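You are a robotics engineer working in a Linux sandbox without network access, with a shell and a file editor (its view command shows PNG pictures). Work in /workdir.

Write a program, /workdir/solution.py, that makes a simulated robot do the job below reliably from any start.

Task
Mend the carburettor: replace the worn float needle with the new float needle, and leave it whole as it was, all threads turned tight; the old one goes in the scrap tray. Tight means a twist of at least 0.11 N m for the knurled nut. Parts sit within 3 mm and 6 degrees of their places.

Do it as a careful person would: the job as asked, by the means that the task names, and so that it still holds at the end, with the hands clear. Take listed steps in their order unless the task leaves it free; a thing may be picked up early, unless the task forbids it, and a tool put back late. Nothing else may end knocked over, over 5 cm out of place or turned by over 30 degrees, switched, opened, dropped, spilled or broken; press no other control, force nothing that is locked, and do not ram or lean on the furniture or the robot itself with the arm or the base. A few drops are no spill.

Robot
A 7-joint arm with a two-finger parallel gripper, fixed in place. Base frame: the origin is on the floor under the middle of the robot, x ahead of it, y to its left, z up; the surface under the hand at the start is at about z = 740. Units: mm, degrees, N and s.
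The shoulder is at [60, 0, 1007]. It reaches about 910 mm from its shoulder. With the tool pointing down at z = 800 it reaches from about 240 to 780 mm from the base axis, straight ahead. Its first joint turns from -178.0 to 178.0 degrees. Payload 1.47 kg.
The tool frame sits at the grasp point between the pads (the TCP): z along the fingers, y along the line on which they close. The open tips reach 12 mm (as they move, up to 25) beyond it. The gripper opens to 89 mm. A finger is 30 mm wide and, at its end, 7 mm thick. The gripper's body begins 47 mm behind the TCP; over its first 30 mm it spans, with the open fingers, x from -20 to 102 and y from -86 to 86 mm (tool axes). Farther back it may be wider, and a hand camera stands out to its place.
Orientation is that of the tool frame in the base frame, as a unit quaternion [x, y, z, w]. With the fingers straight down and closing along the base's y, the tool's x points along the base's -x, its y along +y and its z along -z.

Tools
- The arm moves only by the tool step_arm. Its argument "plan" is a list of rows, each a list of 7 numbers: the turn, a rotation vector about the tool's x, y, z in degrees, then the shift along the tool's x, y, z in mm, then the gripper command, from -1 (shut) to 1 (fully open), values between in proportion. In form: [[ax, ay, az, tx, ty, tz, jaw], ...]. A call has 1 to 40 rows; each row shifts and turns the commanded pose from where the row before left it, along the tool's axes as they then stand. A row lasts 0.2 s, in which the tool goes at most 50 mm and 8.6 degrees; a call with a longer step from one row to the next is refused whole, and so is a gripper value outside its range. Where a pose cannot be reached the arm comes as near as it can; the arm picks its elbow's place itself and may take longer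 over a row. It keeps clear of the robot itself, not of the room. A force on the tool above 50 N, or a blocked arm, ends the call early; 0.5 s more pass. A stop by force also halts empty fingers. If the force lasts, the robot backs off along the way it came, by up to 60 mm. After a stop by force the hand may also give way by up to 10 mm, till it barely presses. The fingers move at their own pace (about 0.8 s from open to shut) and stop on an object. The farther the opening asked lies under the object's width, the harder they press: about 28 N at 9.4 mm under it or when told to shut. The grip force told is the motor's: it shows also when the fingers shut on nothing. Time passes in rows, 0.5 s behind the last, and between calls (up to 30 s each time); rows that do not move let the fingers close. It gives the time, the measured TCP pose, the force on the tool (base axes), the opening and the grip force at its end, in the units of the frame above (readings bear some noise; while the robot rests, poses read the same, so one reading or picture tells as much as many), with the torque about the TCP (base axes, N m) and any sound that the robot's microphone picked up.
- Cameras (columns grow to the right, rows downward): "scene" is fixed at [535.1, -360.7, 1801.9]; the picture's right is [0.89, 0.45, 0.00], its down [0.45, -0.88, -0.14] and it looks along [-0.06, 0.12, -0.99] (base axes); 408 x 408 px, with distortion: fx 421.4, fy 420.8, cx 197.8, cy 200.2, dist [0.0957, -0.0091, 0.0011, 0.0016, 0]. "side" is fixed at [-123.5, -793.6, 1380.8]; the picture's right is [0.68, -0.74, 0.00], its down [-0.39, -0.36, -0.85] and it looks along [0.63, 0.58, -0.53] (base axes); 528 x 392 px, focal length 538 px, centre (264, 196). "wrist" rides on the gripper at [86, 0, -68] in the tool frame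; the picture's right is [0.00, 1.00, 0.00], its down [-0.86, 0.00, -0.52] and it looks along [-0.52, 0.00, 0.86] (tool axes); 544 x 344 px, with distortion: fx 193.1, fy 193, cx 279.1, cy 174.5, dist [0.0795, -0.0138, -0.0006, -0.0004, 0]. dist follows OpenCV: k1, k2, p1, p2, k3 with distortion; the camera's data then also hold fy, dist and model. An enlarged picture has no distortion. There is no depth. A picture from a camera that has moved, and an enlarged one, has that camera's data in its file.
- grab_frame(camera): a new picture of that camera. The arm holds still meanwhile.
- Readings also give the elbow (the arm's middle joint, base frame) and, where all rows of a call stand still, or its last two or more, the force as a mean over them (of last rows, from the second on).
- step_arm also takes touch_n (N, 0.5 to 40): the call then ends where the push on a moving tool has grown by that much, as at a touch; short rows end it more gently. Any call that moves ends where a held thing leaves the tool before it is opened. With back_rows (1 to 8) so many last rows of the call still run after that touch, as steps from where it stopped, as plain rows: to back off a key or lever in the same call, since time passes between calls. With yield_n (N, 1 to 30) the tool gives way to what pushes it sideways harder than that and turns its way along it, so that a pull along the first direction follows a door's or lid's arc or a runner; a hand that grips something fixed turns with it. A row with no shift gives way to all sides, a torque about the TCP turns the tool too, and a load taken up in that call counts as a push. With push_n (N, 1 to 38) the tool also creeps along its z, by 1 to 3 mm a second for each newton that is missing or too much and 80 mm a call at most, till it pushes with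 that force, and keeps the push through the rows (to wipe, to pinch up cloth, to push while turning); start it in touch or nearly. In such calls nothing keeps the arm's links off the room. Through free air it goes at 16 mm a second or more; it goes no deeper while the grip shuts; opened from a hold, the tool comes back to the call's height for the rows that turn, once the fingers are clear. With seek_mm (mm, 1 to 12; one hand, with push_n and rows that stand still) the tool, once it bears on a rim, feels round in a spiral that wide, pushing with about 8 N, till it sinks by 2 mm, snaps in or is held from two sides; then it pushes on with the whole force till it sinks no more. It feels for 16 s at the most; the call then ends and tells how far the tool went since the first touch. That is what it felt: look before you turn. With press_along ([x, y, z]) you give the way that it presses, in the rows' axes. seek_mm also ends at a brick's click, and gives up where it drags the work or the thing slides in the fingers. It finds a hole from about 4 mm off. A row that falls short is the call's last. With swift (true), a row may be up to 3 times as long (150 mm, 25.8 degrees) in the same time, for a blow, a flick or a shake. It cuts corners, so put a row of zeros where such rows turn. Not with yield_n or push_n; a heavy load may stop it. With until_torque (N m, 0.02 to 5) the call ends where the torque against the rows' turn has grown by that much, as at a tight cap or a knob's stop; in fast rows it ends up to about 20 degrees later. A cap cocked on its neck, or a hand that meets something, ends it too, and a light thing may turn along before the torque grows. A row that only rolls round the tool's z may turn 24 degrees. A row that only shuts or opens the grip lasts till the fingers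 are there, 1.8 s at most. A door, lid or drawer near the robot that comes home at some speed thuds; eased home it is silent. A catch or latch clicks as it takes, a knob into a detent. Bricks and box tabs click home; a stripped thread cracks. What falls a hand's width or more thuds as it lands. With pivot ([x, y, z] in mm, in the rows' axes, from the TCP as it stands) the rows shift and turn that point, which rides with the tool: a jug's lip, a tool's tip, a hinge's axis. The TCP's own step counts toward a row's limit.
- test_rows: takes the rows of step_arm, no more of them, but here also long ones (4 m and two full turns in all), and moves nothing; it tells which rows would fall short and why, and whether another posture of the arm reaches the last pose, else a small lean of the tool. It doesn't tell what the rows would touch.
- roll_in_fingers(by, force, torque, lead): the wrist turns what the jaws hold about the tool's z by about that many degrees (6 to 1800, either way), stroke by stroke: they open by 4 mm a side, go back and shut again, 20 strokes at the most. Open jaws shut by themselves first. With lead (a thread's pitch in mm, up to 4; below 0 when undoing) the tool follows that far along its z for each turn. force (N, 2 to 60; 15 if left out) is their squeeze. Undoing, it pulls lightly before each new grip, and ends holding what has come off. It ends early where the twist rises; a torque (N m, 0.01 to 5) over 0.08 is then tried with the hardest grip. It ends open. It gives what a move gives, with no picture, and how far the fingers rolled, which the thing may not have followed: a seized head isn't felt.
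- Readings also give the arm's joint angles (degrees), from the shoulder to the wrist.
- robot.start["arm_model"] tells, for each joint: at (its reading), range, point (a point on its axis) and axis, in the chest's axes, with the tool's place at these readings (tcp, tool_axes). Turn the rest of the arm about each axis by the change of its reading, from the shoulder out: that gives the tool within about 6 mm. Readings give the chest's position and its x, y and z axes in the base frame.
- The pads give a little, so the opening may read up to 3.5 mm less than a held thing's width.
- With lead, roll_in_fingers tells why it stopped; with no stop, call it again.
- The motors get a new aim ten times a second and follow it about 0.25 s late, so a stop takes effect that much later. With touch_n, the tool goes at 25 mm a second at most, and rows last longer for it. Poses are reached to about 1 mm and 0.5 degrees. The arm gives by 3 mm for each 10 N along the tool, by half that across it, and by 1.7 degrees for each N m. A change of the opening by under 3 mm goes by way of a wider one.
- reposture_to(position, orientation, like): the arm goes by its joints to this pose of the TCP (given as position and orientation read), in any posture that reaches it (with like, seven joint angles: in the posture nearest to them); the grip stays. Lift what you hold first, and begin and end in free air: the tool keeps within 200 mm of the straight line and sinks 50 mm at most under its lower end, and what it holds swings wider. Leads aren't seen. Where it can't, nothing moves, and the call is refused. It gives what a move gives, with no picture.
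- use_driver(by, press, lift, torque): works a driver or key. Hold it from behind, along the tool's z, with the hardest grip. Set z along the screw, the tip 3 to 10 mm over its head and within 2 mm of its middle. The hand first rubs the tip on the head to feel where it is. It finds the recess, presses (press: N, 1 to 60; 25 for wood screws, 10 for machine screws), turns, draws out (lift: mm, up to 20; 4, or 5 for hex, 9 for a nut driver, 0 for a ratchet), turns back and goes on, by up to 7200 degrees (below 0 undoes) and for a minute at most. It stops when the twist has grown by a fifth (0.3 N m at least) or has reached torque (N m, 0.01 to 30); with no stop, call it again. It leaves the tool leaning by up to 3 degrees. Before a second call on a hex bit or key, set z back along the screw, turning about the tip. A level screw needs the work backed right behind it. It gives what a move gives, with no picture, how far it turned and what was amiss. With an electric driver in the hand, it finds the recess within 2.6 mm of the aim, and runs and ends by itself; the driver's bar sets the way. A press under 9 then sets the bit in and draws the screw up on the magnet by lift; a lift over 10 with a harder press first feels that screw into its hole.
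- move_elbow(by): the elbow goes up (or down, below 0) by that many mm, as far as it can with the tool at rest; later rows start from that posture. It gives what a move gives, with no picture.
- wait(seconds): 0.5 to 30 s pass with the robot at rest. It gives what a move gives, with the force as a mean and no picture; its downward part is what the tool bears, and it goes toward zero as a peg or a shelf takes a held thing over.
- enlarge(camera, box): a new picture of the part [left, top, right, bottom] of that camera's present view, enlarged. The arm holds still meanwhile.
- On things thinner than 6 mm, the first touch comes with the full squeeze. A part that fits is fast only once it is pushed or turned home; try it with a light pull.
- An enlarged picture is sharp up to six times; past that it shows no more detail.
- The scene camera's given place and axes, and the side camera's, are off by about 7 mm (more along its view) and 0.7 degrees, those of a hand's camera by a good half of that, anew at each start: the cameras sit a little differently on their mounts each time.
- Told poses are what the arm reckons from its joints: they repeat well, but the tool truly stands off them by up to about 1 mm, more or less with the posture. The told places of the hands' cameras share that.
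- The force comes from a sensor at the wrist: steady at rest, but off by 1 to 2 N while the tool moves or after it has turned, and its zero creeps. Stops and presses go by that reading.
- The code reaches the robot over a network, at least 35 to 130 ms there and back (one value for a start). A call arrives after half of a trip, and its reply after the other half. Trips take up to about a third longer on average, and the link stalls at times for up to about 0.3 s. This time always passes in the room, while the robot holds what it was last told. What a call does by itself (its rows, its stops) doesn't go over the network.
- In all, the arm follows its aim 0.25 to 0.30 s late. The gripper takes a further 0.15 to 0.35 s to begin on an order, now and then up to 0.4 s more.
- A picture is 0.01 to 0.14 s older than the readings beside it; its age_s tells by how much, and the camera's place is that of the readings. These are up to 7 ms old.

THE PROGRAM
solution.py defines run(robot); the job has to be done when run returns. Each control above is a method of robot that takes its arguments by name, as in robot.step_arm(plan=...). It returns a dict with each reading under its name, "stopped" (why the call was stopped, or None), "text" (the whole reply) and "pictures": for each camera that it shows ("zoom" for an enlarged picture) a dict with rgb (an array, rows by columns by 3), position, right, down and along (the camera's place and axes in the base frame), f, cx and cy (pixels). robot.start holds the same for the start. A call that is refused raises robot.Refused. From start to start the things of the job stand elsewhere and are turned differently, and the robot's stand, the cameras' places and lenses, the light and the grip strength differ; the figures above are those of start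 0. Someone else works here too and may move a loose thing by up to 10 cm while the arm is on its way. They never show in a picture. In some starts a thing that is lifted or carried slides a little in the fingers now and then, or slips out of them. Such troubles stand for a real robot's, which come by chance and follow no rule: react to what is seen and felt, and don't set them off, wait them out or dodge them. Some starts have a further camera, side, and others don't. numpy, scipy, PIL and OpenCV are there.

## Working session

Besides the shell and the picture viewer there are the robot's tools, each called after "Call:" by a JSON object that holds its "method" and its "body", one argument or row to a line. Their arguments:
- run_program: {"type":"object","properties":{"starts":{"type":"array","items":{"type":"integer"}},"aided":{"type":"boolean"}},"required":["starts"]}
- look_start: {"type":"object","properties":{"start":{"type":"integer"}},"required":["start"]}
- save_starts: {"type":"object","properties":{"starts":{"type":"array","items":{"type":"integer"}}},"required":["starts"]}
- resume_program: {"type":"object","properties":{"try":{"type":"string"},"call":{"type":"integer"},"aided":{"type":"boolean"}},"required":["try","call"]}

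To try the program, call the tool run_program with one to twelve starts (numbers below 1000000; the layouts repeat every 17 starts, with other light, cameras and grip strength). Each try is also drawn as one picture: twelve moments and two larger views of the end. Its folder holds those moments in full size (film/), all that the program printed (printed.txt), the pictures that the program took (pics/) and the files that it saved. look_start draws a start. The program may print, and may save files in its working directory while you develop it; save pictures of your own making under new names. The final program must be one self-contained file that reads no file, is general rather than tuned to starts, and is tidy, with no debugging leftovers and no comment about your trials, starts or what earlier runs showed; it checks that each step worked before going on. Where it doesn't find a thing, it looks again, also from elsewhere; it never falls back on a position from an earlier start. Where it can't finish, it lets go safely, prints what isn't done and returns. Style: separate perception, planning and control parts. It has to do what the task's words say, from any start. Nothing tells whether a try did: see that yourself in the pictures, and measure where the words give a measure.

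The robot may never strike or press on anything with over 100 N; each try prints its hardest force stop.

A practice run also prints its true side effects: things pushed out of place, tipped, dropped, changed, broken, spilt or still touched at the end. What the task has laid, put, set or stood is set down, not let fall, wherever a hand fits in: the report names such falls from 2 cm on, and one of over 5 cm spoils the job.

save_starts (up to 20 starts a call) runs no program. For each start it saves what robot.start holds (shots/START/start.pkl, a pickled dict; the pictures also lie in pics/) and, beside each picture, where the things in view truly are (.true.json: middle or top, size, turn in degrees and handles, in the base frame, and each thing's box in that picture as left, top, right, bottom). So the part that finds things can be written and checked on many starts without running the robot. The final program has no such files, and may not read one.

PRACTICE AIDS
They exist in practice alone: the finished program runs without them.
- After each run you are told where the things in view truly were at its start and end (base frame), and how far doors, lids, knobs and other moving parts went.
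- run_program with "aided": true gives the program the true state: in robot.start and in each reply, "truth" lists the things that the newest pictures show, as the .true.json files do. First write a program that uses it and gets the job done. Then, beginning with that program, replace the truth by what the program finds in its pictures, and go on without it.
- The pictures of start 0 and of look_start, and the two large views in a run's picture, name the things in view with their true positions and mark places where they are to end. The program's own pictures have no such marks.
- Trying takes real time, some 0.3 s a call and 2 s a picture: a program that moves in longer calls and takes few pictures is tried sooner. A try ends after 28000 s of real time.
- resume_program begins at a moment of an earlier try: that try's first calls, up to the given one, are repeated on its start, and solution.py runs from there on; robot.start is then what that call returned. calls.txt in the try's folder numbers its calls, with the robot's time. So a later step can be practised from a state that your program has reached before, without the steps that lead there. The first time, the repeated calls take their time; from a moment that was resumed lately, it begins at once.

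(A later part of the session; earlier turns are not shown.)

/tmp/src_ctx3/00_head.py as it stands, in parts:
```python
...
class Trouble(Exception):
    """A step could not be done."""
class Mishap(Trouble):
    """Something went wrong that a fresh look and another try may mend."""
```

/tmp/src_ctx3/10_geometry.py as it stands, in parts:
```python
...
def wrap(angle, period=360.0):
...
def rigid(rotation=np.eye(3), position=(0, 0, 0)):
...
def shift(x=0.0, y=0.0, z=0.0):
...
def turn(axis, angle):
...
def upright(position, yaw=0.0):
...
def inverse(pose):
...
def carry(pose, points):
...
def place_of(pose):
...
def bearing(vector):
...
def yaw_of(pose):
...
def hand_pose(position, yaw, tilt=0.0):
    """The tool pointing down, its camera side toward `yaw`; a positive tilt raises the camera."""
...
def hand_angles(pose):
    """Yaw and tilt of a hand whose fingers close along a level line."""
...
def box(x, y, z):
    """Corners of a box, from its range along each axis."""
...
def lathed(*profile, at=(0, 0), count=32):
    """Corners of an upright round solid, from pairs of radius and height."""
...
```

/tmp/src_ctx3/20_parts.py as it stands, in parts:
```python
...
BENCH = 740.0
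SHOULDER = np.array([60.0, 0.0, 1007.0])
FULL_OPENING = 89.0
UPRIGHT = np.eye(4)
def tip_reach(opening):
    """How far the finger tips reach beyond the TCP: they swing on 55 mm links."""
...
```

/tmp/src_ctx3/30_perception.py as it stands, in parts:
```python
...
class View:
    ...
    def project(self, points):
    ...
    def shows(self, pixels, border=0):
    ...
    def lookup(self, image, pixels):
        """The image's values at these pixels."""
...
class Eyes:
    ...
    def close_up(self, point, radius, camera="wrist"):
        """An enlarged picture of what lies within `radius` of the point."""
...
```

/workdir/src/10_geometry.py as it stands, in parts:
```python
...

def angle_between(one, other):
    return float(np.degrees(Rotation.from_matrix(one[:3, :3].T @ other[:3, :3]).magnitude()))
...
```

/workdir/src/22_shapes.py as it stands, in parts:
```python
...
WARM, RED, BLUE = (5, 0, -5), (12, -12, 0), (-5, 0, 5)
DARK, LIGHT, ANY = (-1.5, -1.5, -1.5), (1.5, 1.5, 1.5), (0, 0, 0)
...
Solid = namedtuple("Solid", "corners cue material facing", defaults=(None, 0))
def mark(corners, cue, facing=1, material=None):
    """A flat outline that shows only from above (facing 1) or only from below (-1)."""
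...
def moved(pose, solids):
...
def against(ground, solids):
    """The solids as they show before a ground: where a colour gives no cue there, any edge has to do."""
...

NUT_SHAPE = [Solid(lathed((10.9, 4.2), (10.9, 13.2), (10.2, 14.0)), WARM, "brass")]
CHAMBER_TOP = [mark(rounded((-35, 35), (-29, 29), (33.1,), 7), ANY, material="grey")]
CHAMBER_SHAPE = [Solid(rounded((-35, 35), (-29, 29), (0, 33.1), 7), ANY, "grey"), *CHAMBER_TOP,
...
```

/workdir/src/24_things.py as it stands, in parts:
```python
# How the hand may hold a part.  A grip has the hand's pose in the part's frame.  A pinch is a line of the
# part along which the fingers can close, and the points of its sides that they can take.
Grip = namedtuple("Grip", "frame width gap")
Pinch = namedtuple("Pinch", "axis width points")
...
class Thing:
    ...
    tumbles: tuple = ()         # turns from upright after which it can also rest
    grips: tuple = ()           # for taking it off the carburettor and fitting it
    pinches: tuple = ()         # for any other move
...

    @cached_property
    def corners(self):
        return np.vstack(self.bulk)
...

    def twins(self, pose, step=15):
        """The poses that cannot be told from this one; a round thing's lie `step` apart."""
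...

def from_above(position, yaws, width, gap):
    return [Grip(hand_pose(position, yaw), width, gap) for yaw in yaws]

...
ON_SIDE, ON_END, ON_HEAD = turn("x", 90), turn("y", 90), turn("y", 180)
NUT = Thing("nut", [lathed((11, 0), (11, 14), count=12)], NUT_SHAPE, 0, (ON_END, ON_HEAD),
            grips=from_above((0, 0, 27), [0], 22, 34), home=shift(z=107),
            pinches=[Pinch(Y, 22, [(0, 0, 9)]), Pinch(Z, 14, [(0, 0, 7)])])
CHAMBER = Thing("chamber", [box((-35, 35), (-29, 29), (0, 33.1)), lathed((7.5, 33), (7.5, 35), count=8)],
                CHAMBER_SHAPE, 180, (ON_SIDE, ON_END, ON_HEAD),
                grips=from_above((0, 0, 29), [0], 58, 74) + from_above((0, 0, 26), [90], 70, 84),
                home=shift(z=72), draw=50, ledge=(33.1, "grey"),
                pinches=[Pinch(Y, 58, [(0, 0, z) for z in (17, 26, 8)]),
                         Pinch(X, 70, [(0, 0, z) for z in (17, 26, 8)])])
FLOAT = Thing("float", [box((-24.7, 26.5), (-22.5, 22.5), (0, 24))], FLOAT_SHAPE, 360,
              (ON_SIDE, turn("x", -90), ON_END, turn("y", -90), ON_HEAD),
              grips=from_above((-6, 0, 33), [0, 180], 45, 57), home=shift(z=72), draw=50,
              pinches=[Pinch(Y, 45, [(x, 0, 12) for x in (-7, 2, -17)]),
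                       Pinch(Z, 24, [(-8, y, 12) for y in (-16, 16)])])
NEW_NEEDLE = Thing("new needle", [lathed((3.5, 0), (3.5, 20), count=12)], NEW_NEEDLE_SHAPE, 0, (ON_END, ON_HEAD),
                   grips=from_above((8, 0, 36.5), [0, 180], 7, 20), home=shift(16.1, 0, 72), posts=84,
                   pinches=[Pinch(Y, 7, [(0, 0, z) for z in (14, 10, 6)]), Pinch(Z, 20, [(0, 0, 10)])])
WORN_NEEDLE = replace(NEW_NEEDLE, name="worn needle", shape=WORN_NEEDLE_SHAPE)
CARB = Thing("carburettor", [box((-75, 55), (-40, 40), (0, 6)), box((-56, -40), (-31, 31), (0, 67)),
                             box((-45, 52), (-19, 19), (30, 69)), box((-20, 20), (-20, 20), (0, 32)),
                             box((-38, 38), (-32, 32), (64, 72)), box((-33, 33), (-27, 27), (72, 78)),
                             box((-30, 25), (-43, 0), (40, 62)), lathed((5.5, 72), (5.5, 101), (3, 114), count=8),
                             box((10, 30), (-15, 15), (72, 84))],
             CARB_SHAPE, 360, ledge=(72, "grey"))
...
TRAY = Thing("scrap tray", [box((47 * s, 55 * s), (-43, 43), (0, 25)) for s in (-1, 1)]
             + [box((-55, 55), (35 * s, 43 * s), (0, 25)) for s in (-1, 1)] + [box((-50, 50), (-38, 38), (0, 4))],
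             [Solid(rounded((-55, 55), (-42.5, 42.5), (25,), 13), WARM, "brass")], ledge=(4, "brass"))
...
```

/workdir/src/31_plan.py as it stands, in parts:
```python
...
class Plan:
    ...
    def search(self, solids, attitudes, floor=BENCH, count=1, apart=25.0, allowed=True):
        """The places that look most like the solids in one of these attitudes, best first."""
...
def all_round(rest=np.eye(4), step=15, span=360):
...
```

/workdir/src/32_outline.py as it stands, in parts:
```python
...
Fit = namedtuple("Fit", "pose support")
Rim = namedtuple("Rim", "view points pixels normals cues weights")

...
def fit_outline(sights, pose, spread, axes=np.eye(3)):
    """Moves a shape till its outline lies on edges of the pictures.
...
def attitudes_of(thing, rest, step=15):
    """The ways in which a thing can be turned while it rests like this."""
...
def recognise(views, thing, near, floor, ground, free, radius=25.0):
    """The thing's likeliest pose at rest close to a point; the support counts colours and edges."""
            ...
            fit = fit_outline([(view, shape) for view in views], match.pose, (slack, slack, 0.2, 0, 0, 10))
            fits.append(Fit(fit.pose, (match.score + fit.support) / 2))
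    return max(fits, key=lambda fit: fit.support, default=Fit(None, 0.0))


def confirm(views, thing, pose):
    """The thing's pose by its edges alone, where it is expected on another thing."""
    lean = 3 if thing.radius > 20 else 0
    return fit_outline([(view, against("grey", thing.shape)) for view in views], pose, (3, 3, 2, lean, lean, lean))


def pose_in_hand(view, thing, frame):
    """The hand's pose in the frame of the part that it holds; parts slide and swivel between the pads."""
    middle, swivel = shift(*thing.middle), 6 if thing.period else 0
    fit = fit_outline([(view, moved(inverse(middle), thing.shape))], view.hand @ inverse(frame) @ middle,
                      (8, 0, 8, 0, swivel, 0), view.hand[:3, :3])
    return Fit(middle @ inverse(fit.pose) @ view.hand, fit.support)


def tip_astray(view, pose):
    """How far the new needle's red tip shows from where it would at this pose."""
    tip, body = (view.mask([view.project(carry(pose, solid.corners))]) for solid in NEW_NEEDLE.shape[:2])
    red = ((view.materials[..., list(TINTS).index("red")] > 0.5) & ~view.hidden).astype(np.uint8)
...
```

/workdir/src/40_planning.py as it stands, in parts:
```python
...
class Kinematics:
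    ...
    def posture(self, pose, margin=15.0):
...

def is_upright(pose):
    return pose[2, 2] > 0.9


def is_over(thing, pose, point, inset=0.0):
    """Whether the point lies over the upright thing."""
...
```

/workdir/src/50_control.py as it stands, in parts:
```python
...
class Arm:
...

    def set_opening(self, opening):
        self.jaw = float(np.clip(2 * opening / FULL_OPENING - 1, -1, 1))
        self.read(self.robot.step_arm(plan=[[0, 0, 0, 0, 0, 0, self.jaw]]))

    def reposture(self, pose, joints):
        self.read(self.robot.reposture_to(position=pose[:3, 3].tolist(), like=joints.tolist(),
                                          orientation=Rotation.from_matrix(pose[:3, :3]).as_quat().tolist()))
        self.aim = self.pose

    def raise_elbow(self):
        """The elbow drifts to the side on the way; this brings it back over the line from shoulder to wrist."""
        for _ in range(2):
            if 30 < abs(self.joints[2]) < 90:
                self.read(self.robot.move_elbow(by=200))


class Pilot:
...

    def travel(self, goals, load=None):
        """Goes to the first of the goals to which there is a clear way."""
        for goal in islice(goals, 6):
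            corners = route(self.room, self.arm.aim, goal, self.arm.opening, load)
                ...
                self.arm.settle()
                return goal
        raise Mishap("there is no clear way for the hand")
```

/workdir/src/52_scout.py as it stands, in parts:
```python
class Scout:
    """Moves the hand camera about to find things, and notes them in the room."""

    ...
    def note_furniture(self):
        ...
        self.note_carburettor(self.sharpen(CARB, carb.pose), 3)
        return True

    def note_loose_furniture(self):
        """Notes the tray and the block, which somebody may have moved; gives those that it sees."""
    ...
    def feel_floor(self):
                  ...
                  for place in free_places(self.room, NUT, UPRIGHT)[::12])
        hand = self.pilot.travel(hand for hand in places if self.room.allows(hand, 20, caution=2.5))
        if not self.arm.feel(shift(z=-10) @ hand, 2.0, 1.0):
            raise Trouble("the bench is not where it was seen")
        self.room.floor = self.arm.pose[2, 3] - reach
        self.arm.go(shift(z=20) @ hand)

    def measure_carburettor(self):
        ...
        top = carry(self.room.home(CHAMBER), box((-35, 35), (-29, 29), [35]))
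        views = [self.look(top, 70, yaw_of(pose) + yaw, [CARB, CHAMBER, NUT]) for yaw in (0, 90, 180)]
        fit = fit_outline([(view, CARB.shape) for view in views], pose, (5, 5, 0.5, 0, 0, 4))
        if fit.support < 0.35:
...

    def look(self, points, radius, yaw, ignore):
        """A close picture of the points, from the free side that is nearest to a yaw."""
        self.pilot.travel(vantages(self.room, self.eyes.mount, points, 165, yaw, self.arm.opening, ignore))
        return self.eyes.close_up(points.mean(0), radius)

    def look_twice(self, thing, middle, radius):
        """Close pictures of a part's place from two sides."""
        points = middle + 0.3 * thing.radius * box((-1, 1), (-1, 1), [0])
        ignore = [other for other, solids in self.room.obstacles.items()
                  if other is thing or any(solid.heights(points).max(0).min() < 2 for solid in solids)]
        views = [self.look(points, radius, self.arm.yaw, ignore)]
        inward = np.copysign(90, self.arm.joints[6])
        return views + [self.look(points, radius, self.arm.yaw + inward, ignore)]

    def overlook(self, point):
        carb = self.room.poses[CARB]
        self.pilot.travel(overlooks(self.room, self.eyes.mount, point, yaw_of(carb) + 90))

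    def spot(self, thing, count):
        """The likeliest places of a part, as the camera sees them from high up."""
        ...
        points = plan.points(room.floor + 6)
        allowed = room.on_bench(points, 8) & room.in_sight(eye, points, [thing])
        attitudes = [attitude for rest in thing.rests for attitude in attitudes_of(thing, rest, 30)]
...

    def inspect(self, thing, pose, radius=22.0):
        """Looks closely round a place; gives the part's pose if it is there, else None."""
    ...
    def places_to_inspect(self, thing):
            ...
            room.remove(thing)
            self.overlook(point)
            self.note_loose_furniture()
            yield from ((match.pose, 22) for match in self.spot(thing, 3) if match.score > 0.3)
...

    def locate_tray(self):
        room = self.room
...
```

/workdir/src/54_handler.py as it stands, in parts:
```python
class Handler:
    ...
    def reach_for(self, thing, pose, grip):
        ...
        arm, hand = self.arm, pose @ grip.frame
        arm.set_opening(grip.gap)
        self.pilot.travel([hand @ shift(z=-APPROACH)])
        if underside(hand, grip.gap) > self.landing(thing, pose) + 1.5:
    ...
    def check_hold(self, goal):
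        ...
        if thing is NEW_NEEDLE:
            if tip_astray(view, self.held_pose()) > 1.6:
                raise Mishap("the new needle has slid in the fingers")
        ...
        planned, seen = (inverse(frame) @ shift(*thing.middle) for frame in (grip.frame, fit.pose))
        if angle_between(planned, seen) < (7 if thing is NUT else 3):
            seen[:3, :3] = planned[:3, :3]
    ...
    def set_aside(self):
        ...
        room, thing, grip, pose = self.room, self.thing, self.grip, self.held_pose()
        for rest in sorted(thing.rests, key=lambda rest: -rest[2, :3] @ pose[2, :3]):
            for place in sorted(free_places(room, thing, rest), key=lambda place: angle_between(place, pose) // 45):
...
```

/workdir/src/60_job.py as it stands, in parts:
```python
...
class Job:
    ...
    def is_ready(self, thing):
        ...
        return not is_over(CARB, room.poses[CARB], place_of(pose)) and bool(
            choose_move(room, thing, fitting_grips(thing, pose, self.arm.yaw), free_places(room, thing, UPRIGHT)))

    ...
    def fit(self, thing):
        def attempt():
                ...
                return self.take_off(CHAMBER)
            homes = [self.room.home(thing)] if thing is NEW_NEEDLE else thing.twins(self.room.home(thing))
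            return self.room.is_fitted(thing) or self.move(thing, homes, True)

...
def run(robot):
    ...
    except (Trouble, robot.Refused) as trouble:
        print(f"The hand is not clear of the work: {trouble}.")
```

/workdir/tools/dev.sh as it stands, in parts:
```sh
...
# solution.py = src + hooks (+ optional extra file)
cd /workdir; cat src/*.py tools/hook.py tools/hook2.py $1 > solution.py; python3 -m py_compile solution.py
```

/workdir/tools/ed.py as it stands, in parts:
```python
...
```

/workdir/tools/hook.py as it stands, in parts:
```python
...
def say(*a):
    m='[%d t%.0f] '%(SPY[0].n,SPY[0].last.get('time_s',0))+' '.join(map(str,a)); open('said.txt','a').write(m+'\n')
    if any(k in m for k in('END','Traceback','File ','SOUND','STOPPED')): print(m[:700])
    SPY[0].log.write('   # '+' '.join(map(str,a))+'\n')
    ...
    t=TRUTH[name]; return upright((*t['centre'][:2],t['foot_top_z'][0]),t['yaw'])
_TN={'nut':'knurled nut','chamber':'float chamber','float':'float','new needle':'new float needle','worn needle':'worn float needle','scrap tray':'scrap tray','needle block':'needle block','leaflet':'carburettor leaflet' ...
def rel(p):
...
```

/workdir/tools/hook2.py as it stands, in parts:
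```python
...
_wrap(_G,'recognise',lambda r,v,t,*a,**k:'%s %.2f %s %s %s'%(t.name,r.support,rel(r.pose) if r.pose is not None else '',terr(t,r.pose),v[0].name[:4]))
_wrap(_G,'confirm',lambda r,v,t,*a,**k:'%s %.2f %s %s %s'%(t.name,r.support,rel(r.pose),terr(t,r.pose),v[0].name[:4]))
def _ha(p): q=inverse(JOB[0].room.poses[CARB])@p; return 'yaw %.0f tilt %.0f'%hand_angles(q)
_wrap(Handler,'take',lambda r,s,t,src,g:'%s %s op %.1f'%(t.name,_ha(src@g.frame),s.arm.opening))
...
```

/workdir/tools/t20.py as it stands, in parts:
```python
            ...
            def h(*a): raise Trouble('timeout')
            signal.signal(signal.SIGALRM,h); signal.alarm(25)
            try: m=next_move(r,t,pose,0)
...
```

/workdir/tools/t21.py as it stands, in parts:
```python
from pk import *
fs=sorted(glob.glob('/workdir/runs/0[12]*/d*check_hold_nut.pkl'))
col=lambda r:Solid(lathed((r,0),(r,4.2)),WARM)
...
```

```bash
cd /workdir && cp -r src /tmp/src_ctx4 && python3 - <<'EOF'
import sys; sys.path.insert(0,'tools')
from ed import *
sub('src/22_shapes.py','''NUT_SHAPE = [Solid(lathed((10.9, 4.2), (10.9, 13.2), (10.2, 14.0)), WARM, "brass")]
''','''NUT_SHAPE = [Solid(lathed((10.7, 4.2), (10.7, 13.2), (10.2, 14)), WARM, "brass"),
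             Solid(lathed((8.3, 0), (8.3, 4.2)), WARM), mark(lathed((10.2, 14)), ANY), mark(lathed((3, 0)), DARK, -1)]
''')
cut('src/24_things.py','''    @cached_property
    def rests(self):''','''    def twins(self''','''    def resting(self, attitude):
        """Its pose on a point of a level surface when it is turned like this."""
        spin = rigid(attitude[:3, :3])
        return shift(*-carry(spin, self.middle)[:2], -carry(spin, self.corners)[:, 2].min()) @ spin

    @cached_property
    def rests(self):
        return [UPRIGHT] + [self.resting(tumble) for tumble in self.tumbles]

    def leanings(self, rest):
        """A rest, then poses on an edge from which the part settles into that rest."""
        leans = product("xy", (self.lean, -self.lean)) if self.lean else ()
        return [rest] + [self.resting(turn(axis, angle) @ rest) for axis, angle in leans]

''')
sub('src/24_things.py','''    grips: tuple = () ''','''    lean: float = 18.0          # how far it may lean when it is let go
    grips: tuple = () ''')
sub('src/24_things.py','''Pinch(Y, 22, [(0, 0, 9)])''','''Pinch(Y, 22, [(0, 0, 9), (0, 0, 6)])''')
sub('src/24_things.py','''from_above((0, 0, 29), [0], 58, 74) + from_above((0, 0, 26), [90], 70, 84)''','''from_above((0, 0, 29), [0, 180], 58, 74) + from_above((0, 0, 26), [90, -90], 70, 84)''')
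sub('src/24_things.py','''                       Pinch(Z, 24, [(-8, y, 12) for y in (-16, 16)])])''','''                       Pinch(X, 51, [(0.8, 0, 15)]), Pinch(Z, 24, [(-8, y, 12) for y in (-16, 16)])])''')
sub('src/24_things.py','''NEW_NEEDLE_SHAPE, 0, (ON_END, ON_HEAD),''','''NEW_NEEDLE_SHAPE, 0, (ON_END,), 0,''')
EOF
cat > src/44_moves.py <<'EOF'
# ---- Moves of a part ---------------------------------------------------------------------------------

Move = namedtuple("Move", "source grip goal")
APPROACH = 30.0
TILTS = (0, 10, -10, 20, -20, 30, -30, 35, -35, 40, -40, 45, 50, 55, 60)
PAD_POINTS = ((0, 15), (-7, 10), (7, 10), (0, 7), (-11, 6), (11, 6), (-5, 3.6), (5, 3.6), (-10, 3.6), (10, 3.6),
              (-13, 3.6), (13, 3.6))


def sides_of(room, thing, pose):
    """The poses that a part may be taken for: a round one that stands free can be gripped from any side."""
    return [pose] if thing.period or abs(pose[2, 2]) < 0.9 or room.at_home(thing, pose) else thing.twins(pose)


def fitting_grips(room, thing, pose, yaw):
    """The grips that serve on the carburettor, each with the pose that it is meant for."""
    def effort(pair):
        source, grip = pair
        return grip.width, abs(wrap(yaw_of(grip.frame if thing.posts else turn("z", -yaw) @ source @ grip.frame)))

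    return sorted(product(sides_of(room, thing, pose), thing.grips), key=effort) if is_upright(pose) else []


def loose_grips(room, thing, pose, yaw):
    """All other ways to hold the part, the firm ones with an upright hand first."""
    for spare, tilt, pinch in product((12, 6), TILTS, thing.pinches):
        sides = sides_of(room, thing, pose)
        lines = [(side, sign * side[:3, :3] @ pinch.axis) for side in sides for sign in (1, -1)[:1 + (len(sides) == 1)]]
        hands = [(side, hand_pose((0, 0, 0), bearing(line) + 90) @ turn("x", -np.degrees(np.arcsin(line[2]))))
                 for side, line in lines if abs(line[2]) < 0.5]
        hands.sort(key=lambda pair: abs(wrap(yaw_of(pair[1]) - yaw)))
        for (x, depth), point, (side, hand) in product(PAD_POINTS, pinch.points, hands):
            hand = shift(*carry(side, point)) @ hand @ turn("y", tilt) @ shift(-x, 0, depth - tip_reach(pinch.width))
            yield side, Grip(inverse(side) @ hand, pinch.width, min(pinch.width + spare, FULL_OPENING - 3))


def is_level(room, hand, grip, slope=0.25):
    """Whether the fingers close along a fairly level line over the bench, at a tilt that the hand can take."""
    return abs(hand[2, 1]) < slope and -42 < hand_angles(hand)[1] < 95 and room.over_bench(hand, grip.width)


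def choose_move(room, thing, grips, goals, useful=lambda goal: True):
    """The first grip with which the part can be taken up and put at one of the goals, or None."""
    def roomy(hand, grip):
        stages = ((0, grip.gap), (0, grip.width), (APPROACH / 2, grip.gap), (APPROACH, grip.gap))
        return (all(room.clearance(hand @ shift(z=-back), opening, [thing], caution) >= 0 for back, opening in stages)
                and room.kinematics.posture(hand) is not None)

    @lru_cache(maxsize=None)
    def serves(index):
        return useful(goals[index])

    grips = [(source, grip) for source, grip in grips if goals and is_level(room, goals[0] @ grip.frame, grip)
             and is_level(room, source @ grip.frame, grip, 0.5)]
    for caution in (2.5, 1.0):
        hopeless = set()
        for source, grip in grips:
            key = (grip.gap, *grip.frame.round(1).flat)
            if key not in hopeless and len(hopeless) < 40 and roomy(source @ grip.frame, grip):
                turns = [abs(wrap(yaw_of(goal @ grip.frame) - yaw_of(source @ grip.frame))) // 45 for goal in goals]
                for index in np.argsort(turns, kind="stable"):
                    if roomy(goals[index] @ grip.frame, grip) and serves(index):
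                        return Move(source, grip, goals[index])
                hopeless.add(key)
    return None


def free_places(room, thing, rest, count=8):
    """Poses for a part on the open bench, well within reach and close to the carburettor."""
    carb = room.poses[CARB]
    points = carry(at_height(carb, room.floor), box(range(-300, 301, 15), range(-195, 196, 15), [0]))
    spare = room.distances(points + (0, 0, 3), [thing]) - thing.radius
    reach = np.linalg.norm(points[:, :2] - SHOULDER[:2], axis=1)
    usable = room.on_bench(points, 45 + thing.radius) & (spare > 32) & (reach > 320)
    usable &= room.distances(points, [other for other in room.poses if other is not CARB]) > 55 + thing.radius / 2
    cost = np.linalg.norm(points - carry(carb, (-30, -70, 0)), axis=1) + 0.3 * np.abs(reach - 450)
    chosen = points[usable][np.argsort(cost[usable])][:3 * count:3]
    return [shift(*point) @ attitude for point in chosen for attitude in all_round(rest, 30)]


def nearest_rests(thing, pose):
    return sorted(thing.rests, key=lambda rest: -rest[2, :3] @ pose[2, :3])


def next_move(room, thing, pose, yaw, goals=(), fitting=False):
    """A move to one of the goals (to the open bench, if none is given), or else one that leads toward that."""
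    def best(pose, places, any_grip=True, **options):
        grips = chain(fitting_grips(room, thing, pose, yaw), loose_grips(room, thing, pose, yaw) if any_grip else ())
        return choose_move(room, thing, grips, places, **options)

    def righting(pose):
        """Lists of places at which the part is nearer to upright."""
        for rest in thing.rests:
            if rest[2, 2] > pose[2, 2] + 0.4:
                yield from (free_places(room, thing, lean) for lean in thing.leanings(rest))
        if thing is NEW_NEEDLE and not is_upright(pose) and room.is_fitted(CHAMBER):
            yield thing.twins(room.home(CHAMBER) @ shift(-24, 0, 33.1))

    def onward(pose):
        direct = best(pose, goals or free_places(room, thing, UPRIGHT), not fitting)
        return direct or next(filter(None, (best(pose, places) for places in righting(pose))), None)

    move = onward(pose) or best(pose, free_places(room, thing, nearest_rests(thing, pose)[0], 3), useful=onward)
    if not move:
        raise Trouble(f"the hand cannot get at the {thing.name}")
    return move


EOF
sed -i 's/signal.alarm(25)/signal.alarm(40)/' tools/t20.py; python3 tools/t20.py
```

```text
nut 0 ['w22 tilt -10>62 up1'] 0s
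nut 1 ['w22 tilt 40>-32 up-0', 'w22 tilt -20>70 up1'] 9s
chamber 0 ['w70 tilt -30>60 up1'] 0s
chamber 1 ['w58 tilt -20>70 up1'] 0s
chamber 2 ['w70 tilt -30>60 up0', 'w70 tilt -20>70 up1'] 2s
float 0 ['w51 tilt -30>60 up1'] 0s
float 1 ['w51 tilt 0>72 up1'] 1s
float 2 ['w45 tilt -20>70 up1'] 0s
float 3 ['w45 tilt -20>70 up1'] 0s
float 4 ['w51 tilt -0>72 up-0', 'w51 tilt -40>68 up1'] 1s
new needle 0 ['w7 tilt 0>90 up1'] 0s
```

```bash
cd /workdir && python3 - <<'EOF'
import sys; sys.path.insert(0,'tools')
from ed import *
sub('src/44_moves.py','''        return grip.width, abs(wrap(yaw_of(grip.frame if thing.posts else turn("z", -yaw) @ source @ grip.frame)))''','''        return grip.rank, abs(wrap(yaw_of(source @ grip.frame) - yaw))''')
sub('src/24_things.py','''Grip = namedtuple("Grip", "frame width gap")''','''Grip = namedtuple("Grip", "frame width gap rank", defaults=(0,))''')
sub('src/24_things.py','''# How the hand may hold a part.  A grip has the hand's pose in the part's frame.  A pinch is a line of the
# part along which the fingers can close, and the points of its sides that they can take.''','''# How the hand may hold a part.  A grip has the hand's pose in the part's frame, the openings when shut and
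# open, and a rank, lowest first.  A pinch is a line of the part along which the fingers can close, and the
# points of its sides that they can take.''')
sub('src/24_things.py','''def from_above(position, yaws, width, gap):
    return [Grip(hand_pose(position, yaw), width, gap) for yaw in yaws]''','''def from_above(position, yaws, width, gap, rank=0):
    return [Grip(hand_pose(position, yaw), width, gap, rank) for yaw in yaws]''')
sub('src/24_things.py','''[90, -90], 70, 84)''','''[90, -90], 70, 84, 1)''')
sub('src/24_things.py','''                   grips=from_above((8, 0, 36.5), [0, 180], 7, 20), home=shift(16.1, 0, 72), posts=84,
''','''                   grips=from_above((8, 0, 36.5), [0], 7, 20) + from_above((8, 0, 36.5), [180], 7, 20, 1),
                   home=shift(16.1, 0, 72), posts=84,
''')

# safe change of opening, travel that tells instead of raising
sub('src/50_control.py','''    def travel(self, goals, load=None):
        """Goes to the first of the goals to which there is a clear way."""
''','''    def set_opening(self, opening):
        """Moves the empty fingers, after rising as far as they need for it."""
        pose, sweep = self.arm.aim, np.linspace(self.arm.opening, opening, 6)
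        while min(self.room.clearance(pose, gap) for gap in sweep) < 4 and pose[2, 3] < BENCH + 200:
            pose = shift(z=10) @ pose
        if pose is not self.arm.aim:
            self.arm.go(pose)
        self.arm.set_opening(opening)

    def travel(self, goals, load=None):
        if not self.try_travel(goals, load):
            raise Mishap("there is no clear way for the hand")

    def try_travel(self, goals, load=None):
        """Goes to the first of the goals to which there is a clear way; tells whether there was one."""
''')
sub('src/50_control.py','''                return goal
        raise Mishap("there is no clear way for the hand")
''','''                return True
        return False
''')
sub('src/54_handler.py','''        arm.set_opening(grip.gap)
        self.pilot.travel''','''        self.pilot.set_opening(grip.gap)
        self.pilot.travel''')
sub('src/54_handler.py','''        if angle_between(planned, seen) < (7 if thing is NUT else 3):''','''        if angle_between(planned, seen) < 3:''')
sub('src/54_handler.py','''        for rest in sorted(thing.rests, key=lambda rest: -rest[2, :3] @ pose[2, :3]):''','''        for rest in nearest_rests(thing, pose):''')
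sub('src/54_handler.py','''            if tip_astray(view, self.held_pose()) > 1.6:''','''            if grip.rank == 0 and tip_astray(view, self.held_pose()) > 1.6:''')

sub('src/52_scout.py','''        hand = self.pilot.travel(hand for hand in places if self.room.allows(hand, 20, caution=2.5))
        if not self.arm.feel(shift(z=-10) @ hand, 2.0, 1.0):
            raise Trouble("the bench is not where it was seen")
        self.room.floor = self.arm.pose[2, 3] - reach
        self.arm.go(shift(z=20) @ hand)
''','''        self.pilot.travel(hand for hand in places if self.room.allows(hand, 20, caution=2.5))
        if not self.arm.feel(shift(z=-12) @ self.arm.aim, 2.0, 1.0):
            raise Trouble("the bench is not where it was seen")
        self.room.floor = self.arm.pose[2, 3] - reach
        self.arm.go(shift(z=26) @ self.arm.aim)
''')
sub('src/52_scout.py','''        views = [self.look(top, 70, yaw_of(pose) + yaw, [CARB, CHAMBER, NUT]) for yaw in (0, 90, 180)]
''','''        views = [view for yaw in (0, 90, 180) for view in self.look(top, 70, yaw_of(pose) + yaw, [CARB, CHAMBER, NUT])]
''')
cut('src/52_scout.py','''    def look(self, points''','''    def spot(self''','''    def look(self, points, radius, yaw, ignore):
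        """A close picture of the points from the free side that is nearest to a yaw, in a list; or none."""
        hands = vantages(self.room, self.eyes.mount, points, 165, yaw, self.arm.opening, ignore)
        return [self.eyes.close_up(points.mean(0), radius)] if self.pilot.try_travel(hands) else []

    def look_twice(self, thing, middle, radius):
        """Close pictures of a part's place from two sides."""
        points = middle + 0.3 * thing.radius * box((-1, 1), (-1, 1), [0])
        ignore = [other for other, solids in self.room.obstacles.items()
                  if other is thing or any(solid.heights(points).max(0).min() < 2 for solid in solids)]
        views = self.look(points, radius, self.arm.yaw, ignore)
        return views and views + self.look(points, radius, self.arm.yaw + np.copysign(90, self.arm.joints[6]), ignore)

    def overlook(self, point):
        """Takes the camera high over a point; tells whether it could."""
        return self.pilot.try_travel(overlooks(self.room, self.eyes.mount, point, yaw_of(self.room.poses[CARB]) + 90))

''')
sub('src/52_scout.py','''room.on_bench(points, 8) &''','''room.on_bench(points, thing.radius / 2) &''')
cut('src/52_scout.py','''    def inspect(self''','''    def locate_tray''','''    def inspect(self, thing, guess):
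        """Looks closely round a place where the part may be."""
        room, middle = self.room, carry(guess.pose, thing.middle)
        floor, ground = room.ground(thing, guess.pose)
        room.put(thing, guess.pose, 8)
        views = self.look_twice(thing, middle + (0, 0, 3), thing.radius + guess.radius)
        if not views:
            return MISS

        def free(points):
            return (room.distances(points, [thing]) > -1) & room.on_bench(points, thing.radius / 3)

        fit = confirm(views, thing, guess.pose) if ground == "grey" and guess.exact else MISS
        if fit is MISS and ground == "grey" and thing.period:
            return askew(views, thing, guess.pose)
        return recognise(views, thing, middle, floor, ground, free, guess.radius) if fit is MISS else fit

    def guesses(self, thing):
        """Where the part was last, its likeliest places all over the bench, and the tops of other things."""
        room = self.room
        points = list(carry(room.poses[CARB], [(0, -20, 0), (150, -60, 0), (-200, 0, 0), (-40, 110, 0), (60, -130, 0)]))
        if thing in room.poses:
            points.insert(0, place_of(room.poses[thing]))
            yield Guess(room.poses[thing], exact=True)
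        for count, point in enumerate(points):
            room.remove(thing)
            if self.overlook(point):
                self.note_loose_furniture()
                yield from (Guess(match.pose) for match in self.spot(thing, 3) if match.score > 0.3)
            if count == 0:
                yield Guess(room.home(thing), exact=True)
                yield from (Guess(at_height(pose, height), 45) for pose, height, _ in room.ledges(thing))

    def locate(self, thing):
        """Where a part is now.  The longer the search, the fainter the best likeness may be."""
        best, last = MISS, self.room.poses.get(thing, UPRIGHT)
        for count, guess in enumerate(self.guesses(thing)):
            best = max(best, self.inspect(thing, guess), key=lambda fit: fit.support)
            if best.support > max(0.47 - 0.006 * count, 0.38):
                self.room.put(thing, min(thing.twins(best.pose, 360), key=lambda twin: angle_between(twin, last)))
                return self.room.poses[thing]
        raise Trouble(f"the {thing.name} is nowhere to be seen")

''')
sub('src/52_scout.py','''class Scout:
''','''Guess = namedtuple("Guess", "pose radius exact", defaults=(22.0, False))


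class Scout:
''')
sub('src/52_scout.py','''            self.overlook(point)
            if TRAY in self.note_loose_furniture():''','''            if self.overlook(point) and TRAY in self.note_loose_furniture():''')

sub('src/32_outline.py','''Rim = namedtuple''','''MISS = Fit(None, 0.0)
Rim = namedtuple''')
cut('src/32_outline.py','''            fits.append(Fit(fit.pose, (match''','''def pose_in_hand''','''            fits.append(Fit(fit.pose, (match.score + fit.support) / 2))
    return max(fits, key=lambda fit: fit.support + 0.04 * is_upright(fit.pose), default=MISS)


def confirm(views, thing, pose):
    """The thing's pose by its edges alone, where it is expected on another thing."""
    lean = 3 if thing.period else 0
    fit = fit_outline([(view, against("grey", thing.shape)) for view in views], pose, (3, 3, 2, lean, lean, lean))
    return Fit(fit.pose, fit.support + 0.1) if fit.support > 0.42 else MISS


def askew(views, thing, pose):
    """The pose of a big part that lies crookedly on the carburettor."""
    sights = [(view, moved(shift(*-thing.middle), against("grey", thing.shape))) for view in views]
    starts = [shift(*carry(pose, thing.middle) + (0, 0, 6)) @ attitude for attitude in attitudes_of(thing, UPRIGHT)]
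    fit = max((fit_outline(sights, start, (10, 10, 6, 10, 10, 8)) for start in starts), key=lambda fit: fit.support)
    fit = fit_outline(sights, fit.pose, (3, 3, 3, 5, 5, 3))
    return Fit(fit.pose @ shift(*-thing.middle), fit.support)


''')
sub('src/40_planning.py','''def is_upright(pose):
    return pose[2, 2] > 0.9


''','')
sub('src/10_geometry.py','''def angle_between(''','''def is_upright(pose):
    return pose[2, 2] > 0.9


def angle_between(''')

sub('src/60_job.py','''choose_move(room, thing, fitting_grips(thing, pose, self.arm.yaw), free_places(room, thing, UPRIGHT)))''','''choose_move(room, thing, fitting_grips(room, thing, pose, 0), free_places(room, thing, UPRIGHT)))''')
sub('src/60_job.py','''            homes = [self.room.home(thing)] if thing is NEW_NEEDLE else thing.twins(self.room.home(thing))
            return self.room.is_fitted(thing) or self.move(thing, homes, True)''','''            return self.room.is_fitted(thing) or self.move(thing, [self.room.home(thing)], True)''')
EOF
cat > tools/t22.py <<'EOF'
from rooms import *
import re
def pair(f):
    n=int(re.search(r'/d(\d+)',f).group(1)); return [load(f),load(glob.glob(f[:f.index('/d')]+'/d%03d_*'%(n+1))[0])]
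for f,t,note in [('022_start3/d088',CHAMBER,'crooked'),('022_start3/d116',CHAMBER,'crooked'),('022_start3/d118',CHAMBER,'crooked'),('022_start3/d063',CHAMBER,'home'),('022_start3/d029',CHAMBER,'neg float'),('022_start0/d029',CHAMBER,'neg float'),('022_start6/d029',CHAMBER,'neg float'),('022_start3/d029',FLOAT,'home'),('022_start3/d063',FLOAT,'neg chamber'),('022_start3/d037',FLOAT,'neg empty'),('022_start6/d037',FLOAT,'neg empty')]:
    vs=pair(glob.glob('/workdir/runs/'+f+'*')[0]); C=vs[0].poses['carburettor']; t0=time.time()
    c=fit_outline([(view, against("grey", t.shape)) for view in vs], C@t.home, (3,3,2,3,3,3))
    r=askew(vs,t,C@t.home); q=inverse(C)@r.pose; tr=vs[0].truth.get('float chamber')
    print(f,t.name,note,'confirm %.2f askew %.2f'%(c.support,r.support),q[:3,3].round(1),'yaw %.0f tilt %.0f'%(yaw_of(q),np.degrees(np.arccos(q[2,2]))),(carry(r.pose,t.middle)-tr['centre']).round(1) if t is CHAMBER else '','%.1fs'%(time.time()-t0))
EOF
python3 tools/t22.py
```

```text
022_start3/d088 chamber crooked confirm 0.33 askew 0.57 [ 0.1  0.8 77.8] yaw -158 tilt 1 [-0.4 -0.1  0.4] 1.4s
022_start3/d116 chamber crooked confirm 0.37 askew 0.61 [-0.1  0.8 78.2] yaw -158 tilt 0 [-0.2 -0.1  0.8] 0.9s
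022_start3/d118 chamber crooked confirm 0.33 askew 0.60 [ 0.3 -1.  77.8] yaw -160 tilt 0 [-0.2  0.2  0.4] 1.4s
022_start3/d063 chamber home confirm 0.56 askew 0.56 [ 0.1  0.3 71.7] yaw 180 tilt 0 [0.4 0.4 0.3] 1.3s
022_start3/d029 chamber neg float confirm 0.51 askew 0.52 [ 6.9 -5.9 77.1] yaw 90 tilt 13 [172.4 -68.2  77.3] 1.7s
022_start0/d029 chamber neg float confirm 0.41 askew 0.48 [ 5.5  1.7 72. ] yaw 179 tilt 8 [  78.9 -171.    72.6] 1.2s
022_start6/d029 chamber neg float confirm 0.46 askew 0.48 [ 0.2 -0.3 71.3] yaw -179 tilt 2 [170.  -64.2  72.7] 1.2s
022_start3/d029 float home confirm 0.49 askew 0.49 [ 0.2 -1.4 70.4] yaw 1 tilt 4  2.1s
022_start3/d063 float neg chamber confirm 0.03 askew 0.14 [-13.8  10.5  76.9] yaw 180 tilt 8  1.8s
022_start3/d037 float neg empty confirm 0.12 askew 0.22 [ 7.8  4.6 73.9] yaw 0 tilt 5  3.0s
022_start6/d037 float neg empty confirm 0.15 askew 0.22 [ 7.8  5.2 74.2] yaw -0 tilt 7  3.4s
```

```bash
cd /workdir && cat > tools/t23.py <<'EOF'
from rooms import *
import re
def pair(f):
    n=int(re.search(r'/d(\d+)',f).group(1)); return [load(f),load(glob.glob(f[:f.index('/d')]+'/d%03d_*'%(n+1))[0])]
def plain(views,pose):
    xs,ys=np.meshgrid(np.arange(-30,30.1,1.0),np.arange(-24,24.1,1.0)); pts=np.dstack([xs,ys,np.full(xs.shape,33.1)])
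    out=[]
    for v in views:
        px=v.project(carry(pose,pts)); ok=v.shows(px)&(np.hypot(xs,ys)>13)
        c=v.lookup(cv2.blur(v.logs,(3,3)),px)
        g=np.linalg.norm(np.concatenate(np.gradient(c,axis=(0,1)),2),axis=2)
        out.append([(g[ok]>t).mean() for t in (0.04,0.06,0.1)])
    return np.mean(out,0)
for s in (0,1,3,4,6):
  fs=sorted(glob.glob(f'/workdir/runs/022_start{s}/d*inspect_*'))
  said=open(f'/workdir/runs/022_start{s}/said.txt').read()
  for m in re.finditer(r'confirm (\w+ ?[a-z]*) [\d.]+ .* (d\d+)',said):
    vs=pair(glob.glob(f'/workdir/runs/022_start{s}/{m.group(2)}*')[0]); C=vs[0].poses['carburettor']
    print(s,m.group(2),m.group(1),plain(vs,C@CHAMBER.home),end=' ; ')
  print()
EOF
python3 tools/t23.py
```

```text
0 d019 nut [0.12 0.06 0.04] ; 0 d024 chamber [0.04 0.   0.  ] ; 0 d029 float [0.81 0.74 0.64] ; 0 d037 worn needle [0.67 0.56 0.44] ; 0 d047 new needle [0.66 0.55 0.43] ; 0 d054 float [0.75 0.67 0.57] ; 0 d059 chamber [0.02 0.   0.  ] ; 0 d064 nut [0.15 0.07 0.04] ; 
1 d043 new needle [0.24 0.18 0.12] ; 1 d047 nut [0.14 0.08 0.05] ; 1 d052 chamber [0.02 0.   0.  ] ; 1 d057 float [0.72 0.64 0.52] ; 1 d065 worn needle [0.66 0.58 0.48] ; 1 d078 new needle [0.65 0.58 0.48] ; 1 d083 float [0.74 0.66 0.57] ; 1 d088 chamber [0.02 0.   0.  ] ; 
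3 d019 nut [0.13 0.06 0.04] ; 3 d024 chamber [0.03 0.   0.  ] ; 3 d029 float [0.78 0.71 0.62] ; 3 d037 worn needle [0.69 0.59 0.47] ; 3 d063 chamber [0.04 0.01 0.  ] ; 3 d071 new needle [0.14 0.08 0.05] ; 3 d084 new needle [0.14 0.08 0.06] ; 3 d088 chamber [0.07 0.03 0.03] ; 3 d116 chamber [0.08 0.04 0.03] ; 3 d118 chamber [0.06 0.03 0.03] ; 
4 d019 new needle [0.25 0.16 0.1 ] ; 4 d023 nut [0.17 0.07 0.04] ; 4 d028 chamber [0.05 0.01 0.  ] ; 4 d033 float [0.77 0.68 0.56] ; 4 d041 worn needle [0.67 0.57 0.47] ; 4 d063 new needle [0.67 0.58 0.48] ; 4 d068 float [0.77 0.68 0.56] ; 4 d073 chamber [0.04 0.   0.  ] ; 4 d078 nut [0.17 0.07 0.04] ; 
6 d019 nut [0.16 0.09 0.05] ; 6 d024 chamber [0.02 0.   0.  ] ; 6 d029 float [0.76 0.67 0.55] ; 6 d037 worn needle [0.68 0.61 0.53] ; 6 d042 worn needle [0.69 0.63 0.54] ; 6 d055 new needle [0.66 0.6  0.51] ; 6 d064 float [0.75 0.69 0.6 ] ; 6 d069 chamber [0.02 0.   0.  ] ; 6 d086 nut [0.14 0.07 0.05] ; 
```

```bash
cd /workdir && python3 - <<'EOF'
import sys; sys.path.insert(0,'tools')
from ed import *
cut('src/32_outline.py','''def confirm(views''','''def pose_in_hand''','''def confirm(views, thing, pose):
    """The thing's pose by its edges alone, where it is expected on another thing."""
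    lean = 3 if thing.period else 0
    fit = fit_outline([(view, against("grey", thing.shape)) for view in views], pose, (3, 3, 2, lean, lean, lean))
    return Fit(fit.pose, fit.support + 0.1) if fit.support > 0.42 else MISS


def askew(views, thing, pose):
    """The pose of a big part that lies crookedly on the carburettor."""
    middle = shift(*thing.middle)
    sights = [(view, moved(inverse(middle), against("grey", thing.shape))) for view in views]
    starts = [shift(*carry(pose, thing.middle) + (0, 0, 6)) @ attitude for attitude in attitudes_of(thing, UPRIGHT)]
    fit = max((fit_outline(sights, start, (10, 10, 6, 10, 10, 8)) for start in starts), key=lambda fit: fit.support)
    fit = fit_outline(sights, fit.pose, (3, 3, 3, 5, 5, 3))
    return Fit(fit.pose @ inverse(middle), fit.support + 0.08)


def has_plain_top(views, pose):
    """Tells the chamber from the open bowl, which has the same outline but is full of edges."""
    x, y = np.meshgrid(np.arange(-30.0, 31), np.arange(-24.0, 25))
    points, shares = carry(pose, np.dstack([x, y, np.full(x.shape, 33.1)])), []
    for view in views:
        colours = view.lookup(cv2.blur(view.logs, (3, 3)), view.project(points))
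        slopes = np.linalg.norm(np.dstack(np.gradient(colours, axis=(0, 1))), axis=2)
        shares.append((slopes[np.hypot(x, y) > 13] > 0.06).mean())
    return np.mean(shares) < 0.33


''')
cut('src/52_scout.py','''        fit = confirm(views, thing, guess.pose) if''','''    def guesses''','''        fit = confirm(views, thing, guess.pose) if ground == "grey" and guess.exact else MISS
        if fit is MISS and ground == "grey" and thing.period:
            fit = askew(views, thing, guess.pose)
        elif fit is MISS:
            fit = recognise(views, thing, middle, floor, ground, free, guess.radius)
        doubtful = thing is CHAMBER and fit is not MISS and is_upright(fit.pose)
        return MISS if doubtful and not has_plain_top(views, fit.pose) else fit

''')
sub('tools/hook2.py' if '_G,\'confirm\'' in open('tools/hook2.py').read() else 'tools/hook.py','''_wrap(_G,'confirm',lambda r,v,t,*a,**k:'%s %.2f %s %s %s'%(t.name,r.support,rel(r.pose),terr(t,r.pose),v[0].name[:4]))''','''_wrap(_G,'confirm',lambda r,v,t,*a,**k:'%s %.2f %s %s %s'%(t.name,_last[0].support,rel(_last[0].pose),terr(t,_last[0].pose),v[0].name[:4]))
_wrap(_G,'askew',lambda r,v,t,*a,**k:'%s %.2f %s %s %s'%(t.name,r.support,rel(r.pose),terr(t,r.pose),v[0].name[:4]))
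_wrap(_G,'has_plain_top',lambda r,*a:None if r else 'NO')
_wrap(Pilot,'try_travel',lambda r,*a,**k:None if r else 'NO WAY')''')
EOF
cat > tools/rep.py <<'EOF'
"""rep.py RUN [starts]: anomalies of each try"""
import sys,glob,re
run=sys.argv[1]
ds=sorted(glob.glob(f'/workdir/runs/{run}_start*'),key=lambda d:int(d.split('start')[1]))
for d in ds:
    s=d.split('start')[1]
    if sys.argv[2:] and s not in sys.argv[2:]: continue
    try: L=open(d+'/said.txt').read().splitlines()
    except Exception: print(s,'no said'); continue
    out=[]; last=None
    for l in L:
        b=l.split('] ',1)[-1]; n=l[1:].split()[0] if l.startswith('[') else ''
        t=None
        if b.startswith('RAISE'): t=re.sub(r"RAISE in (\w+) \w+\('(.*)'\)",r'!\1:\2',b).replace('the arm stopped: stopped in','').replace('; the commanded pose is now the measured one','').replace('the ','')[:70]
        elif b.startswith(('askew','SABO','try_travel','has_plain','SOUND','NEG')): t=b[:60]
        elif b.startswith('spot') and int(n)>25: t='spot'
        elif b.startswith(('recognise','confirm')):
            m=re.match(r'(\w+) ([a-z ]+) ([\d.]+)',b); e=re.search(r'err \[(.*?)\]',b)
            err=max(abs(float(x)) for x in e.group(1).split()[:2]) if e else 0
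            if float(m.group(3))<0.48: t='%s%s'%(m.group(1)[0],m.group(3)[1:])
            elif err>2.2: t='%s %s %s ERR%.0f'%(m.group(1)[0],m.group(2),m.group(3),err)
            elif ' up1.00' not in b and float(re.search(r'up(-?[\d.]+)',b).group(1))<0.98: t='%s %s'%(m.group(2),re.search(r'up-?[\d.]+',b).group(0))
        elif b.startswith('lower') and abs(float(b.split()[-1]))>2.3: t='short %s %s'%(b.split('[')[0][6:].strip(),b.split()[-1])
        elif b.startswith('tip_astray') and float(b.split()[1])>1.2: t=b[:15]
        elif b.startswith('END'): t=b
        elif 'Traceback' in b or 'Error' in b: t=b[:100]
        if t and t!=last: out.append((n+':' if t[0] in '!aSs' else '')+t)
        if t: last=t
    st=[l for l in open(d+'/printed.txt') if l.startswith(('Stopped','The hand is not'))]
    print('==',s,'L%d'%(int(s)%17),L[-1].split(']')[0][1:],'|',' | '.join(out)[:1100],' '.join(x[:90] for x in st))
EOF
tools/dev.sh && python3 tools/rep.py 022 0 1
```

```text
== 0 L0 325 t625 | 206:!take:fingers have not closed on float | END cpu 34 j3max 36 j7max 159 
== 1 L1 358 t718 | new needle up0.00 | 39:!take:fingers have not closed on new needle | r.00 | 53:spot | r.19 | r.00 | r.23 | 73:spot | new needle up0.00 | nut up-1.00 | worn needle up-1.00 | tip_astray inf  | nut up-1.00 | END cpu 767 j3max 71 j7max 151 Stopped: the hand cannot get at the nut. Not done: screw the nut tight.
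```

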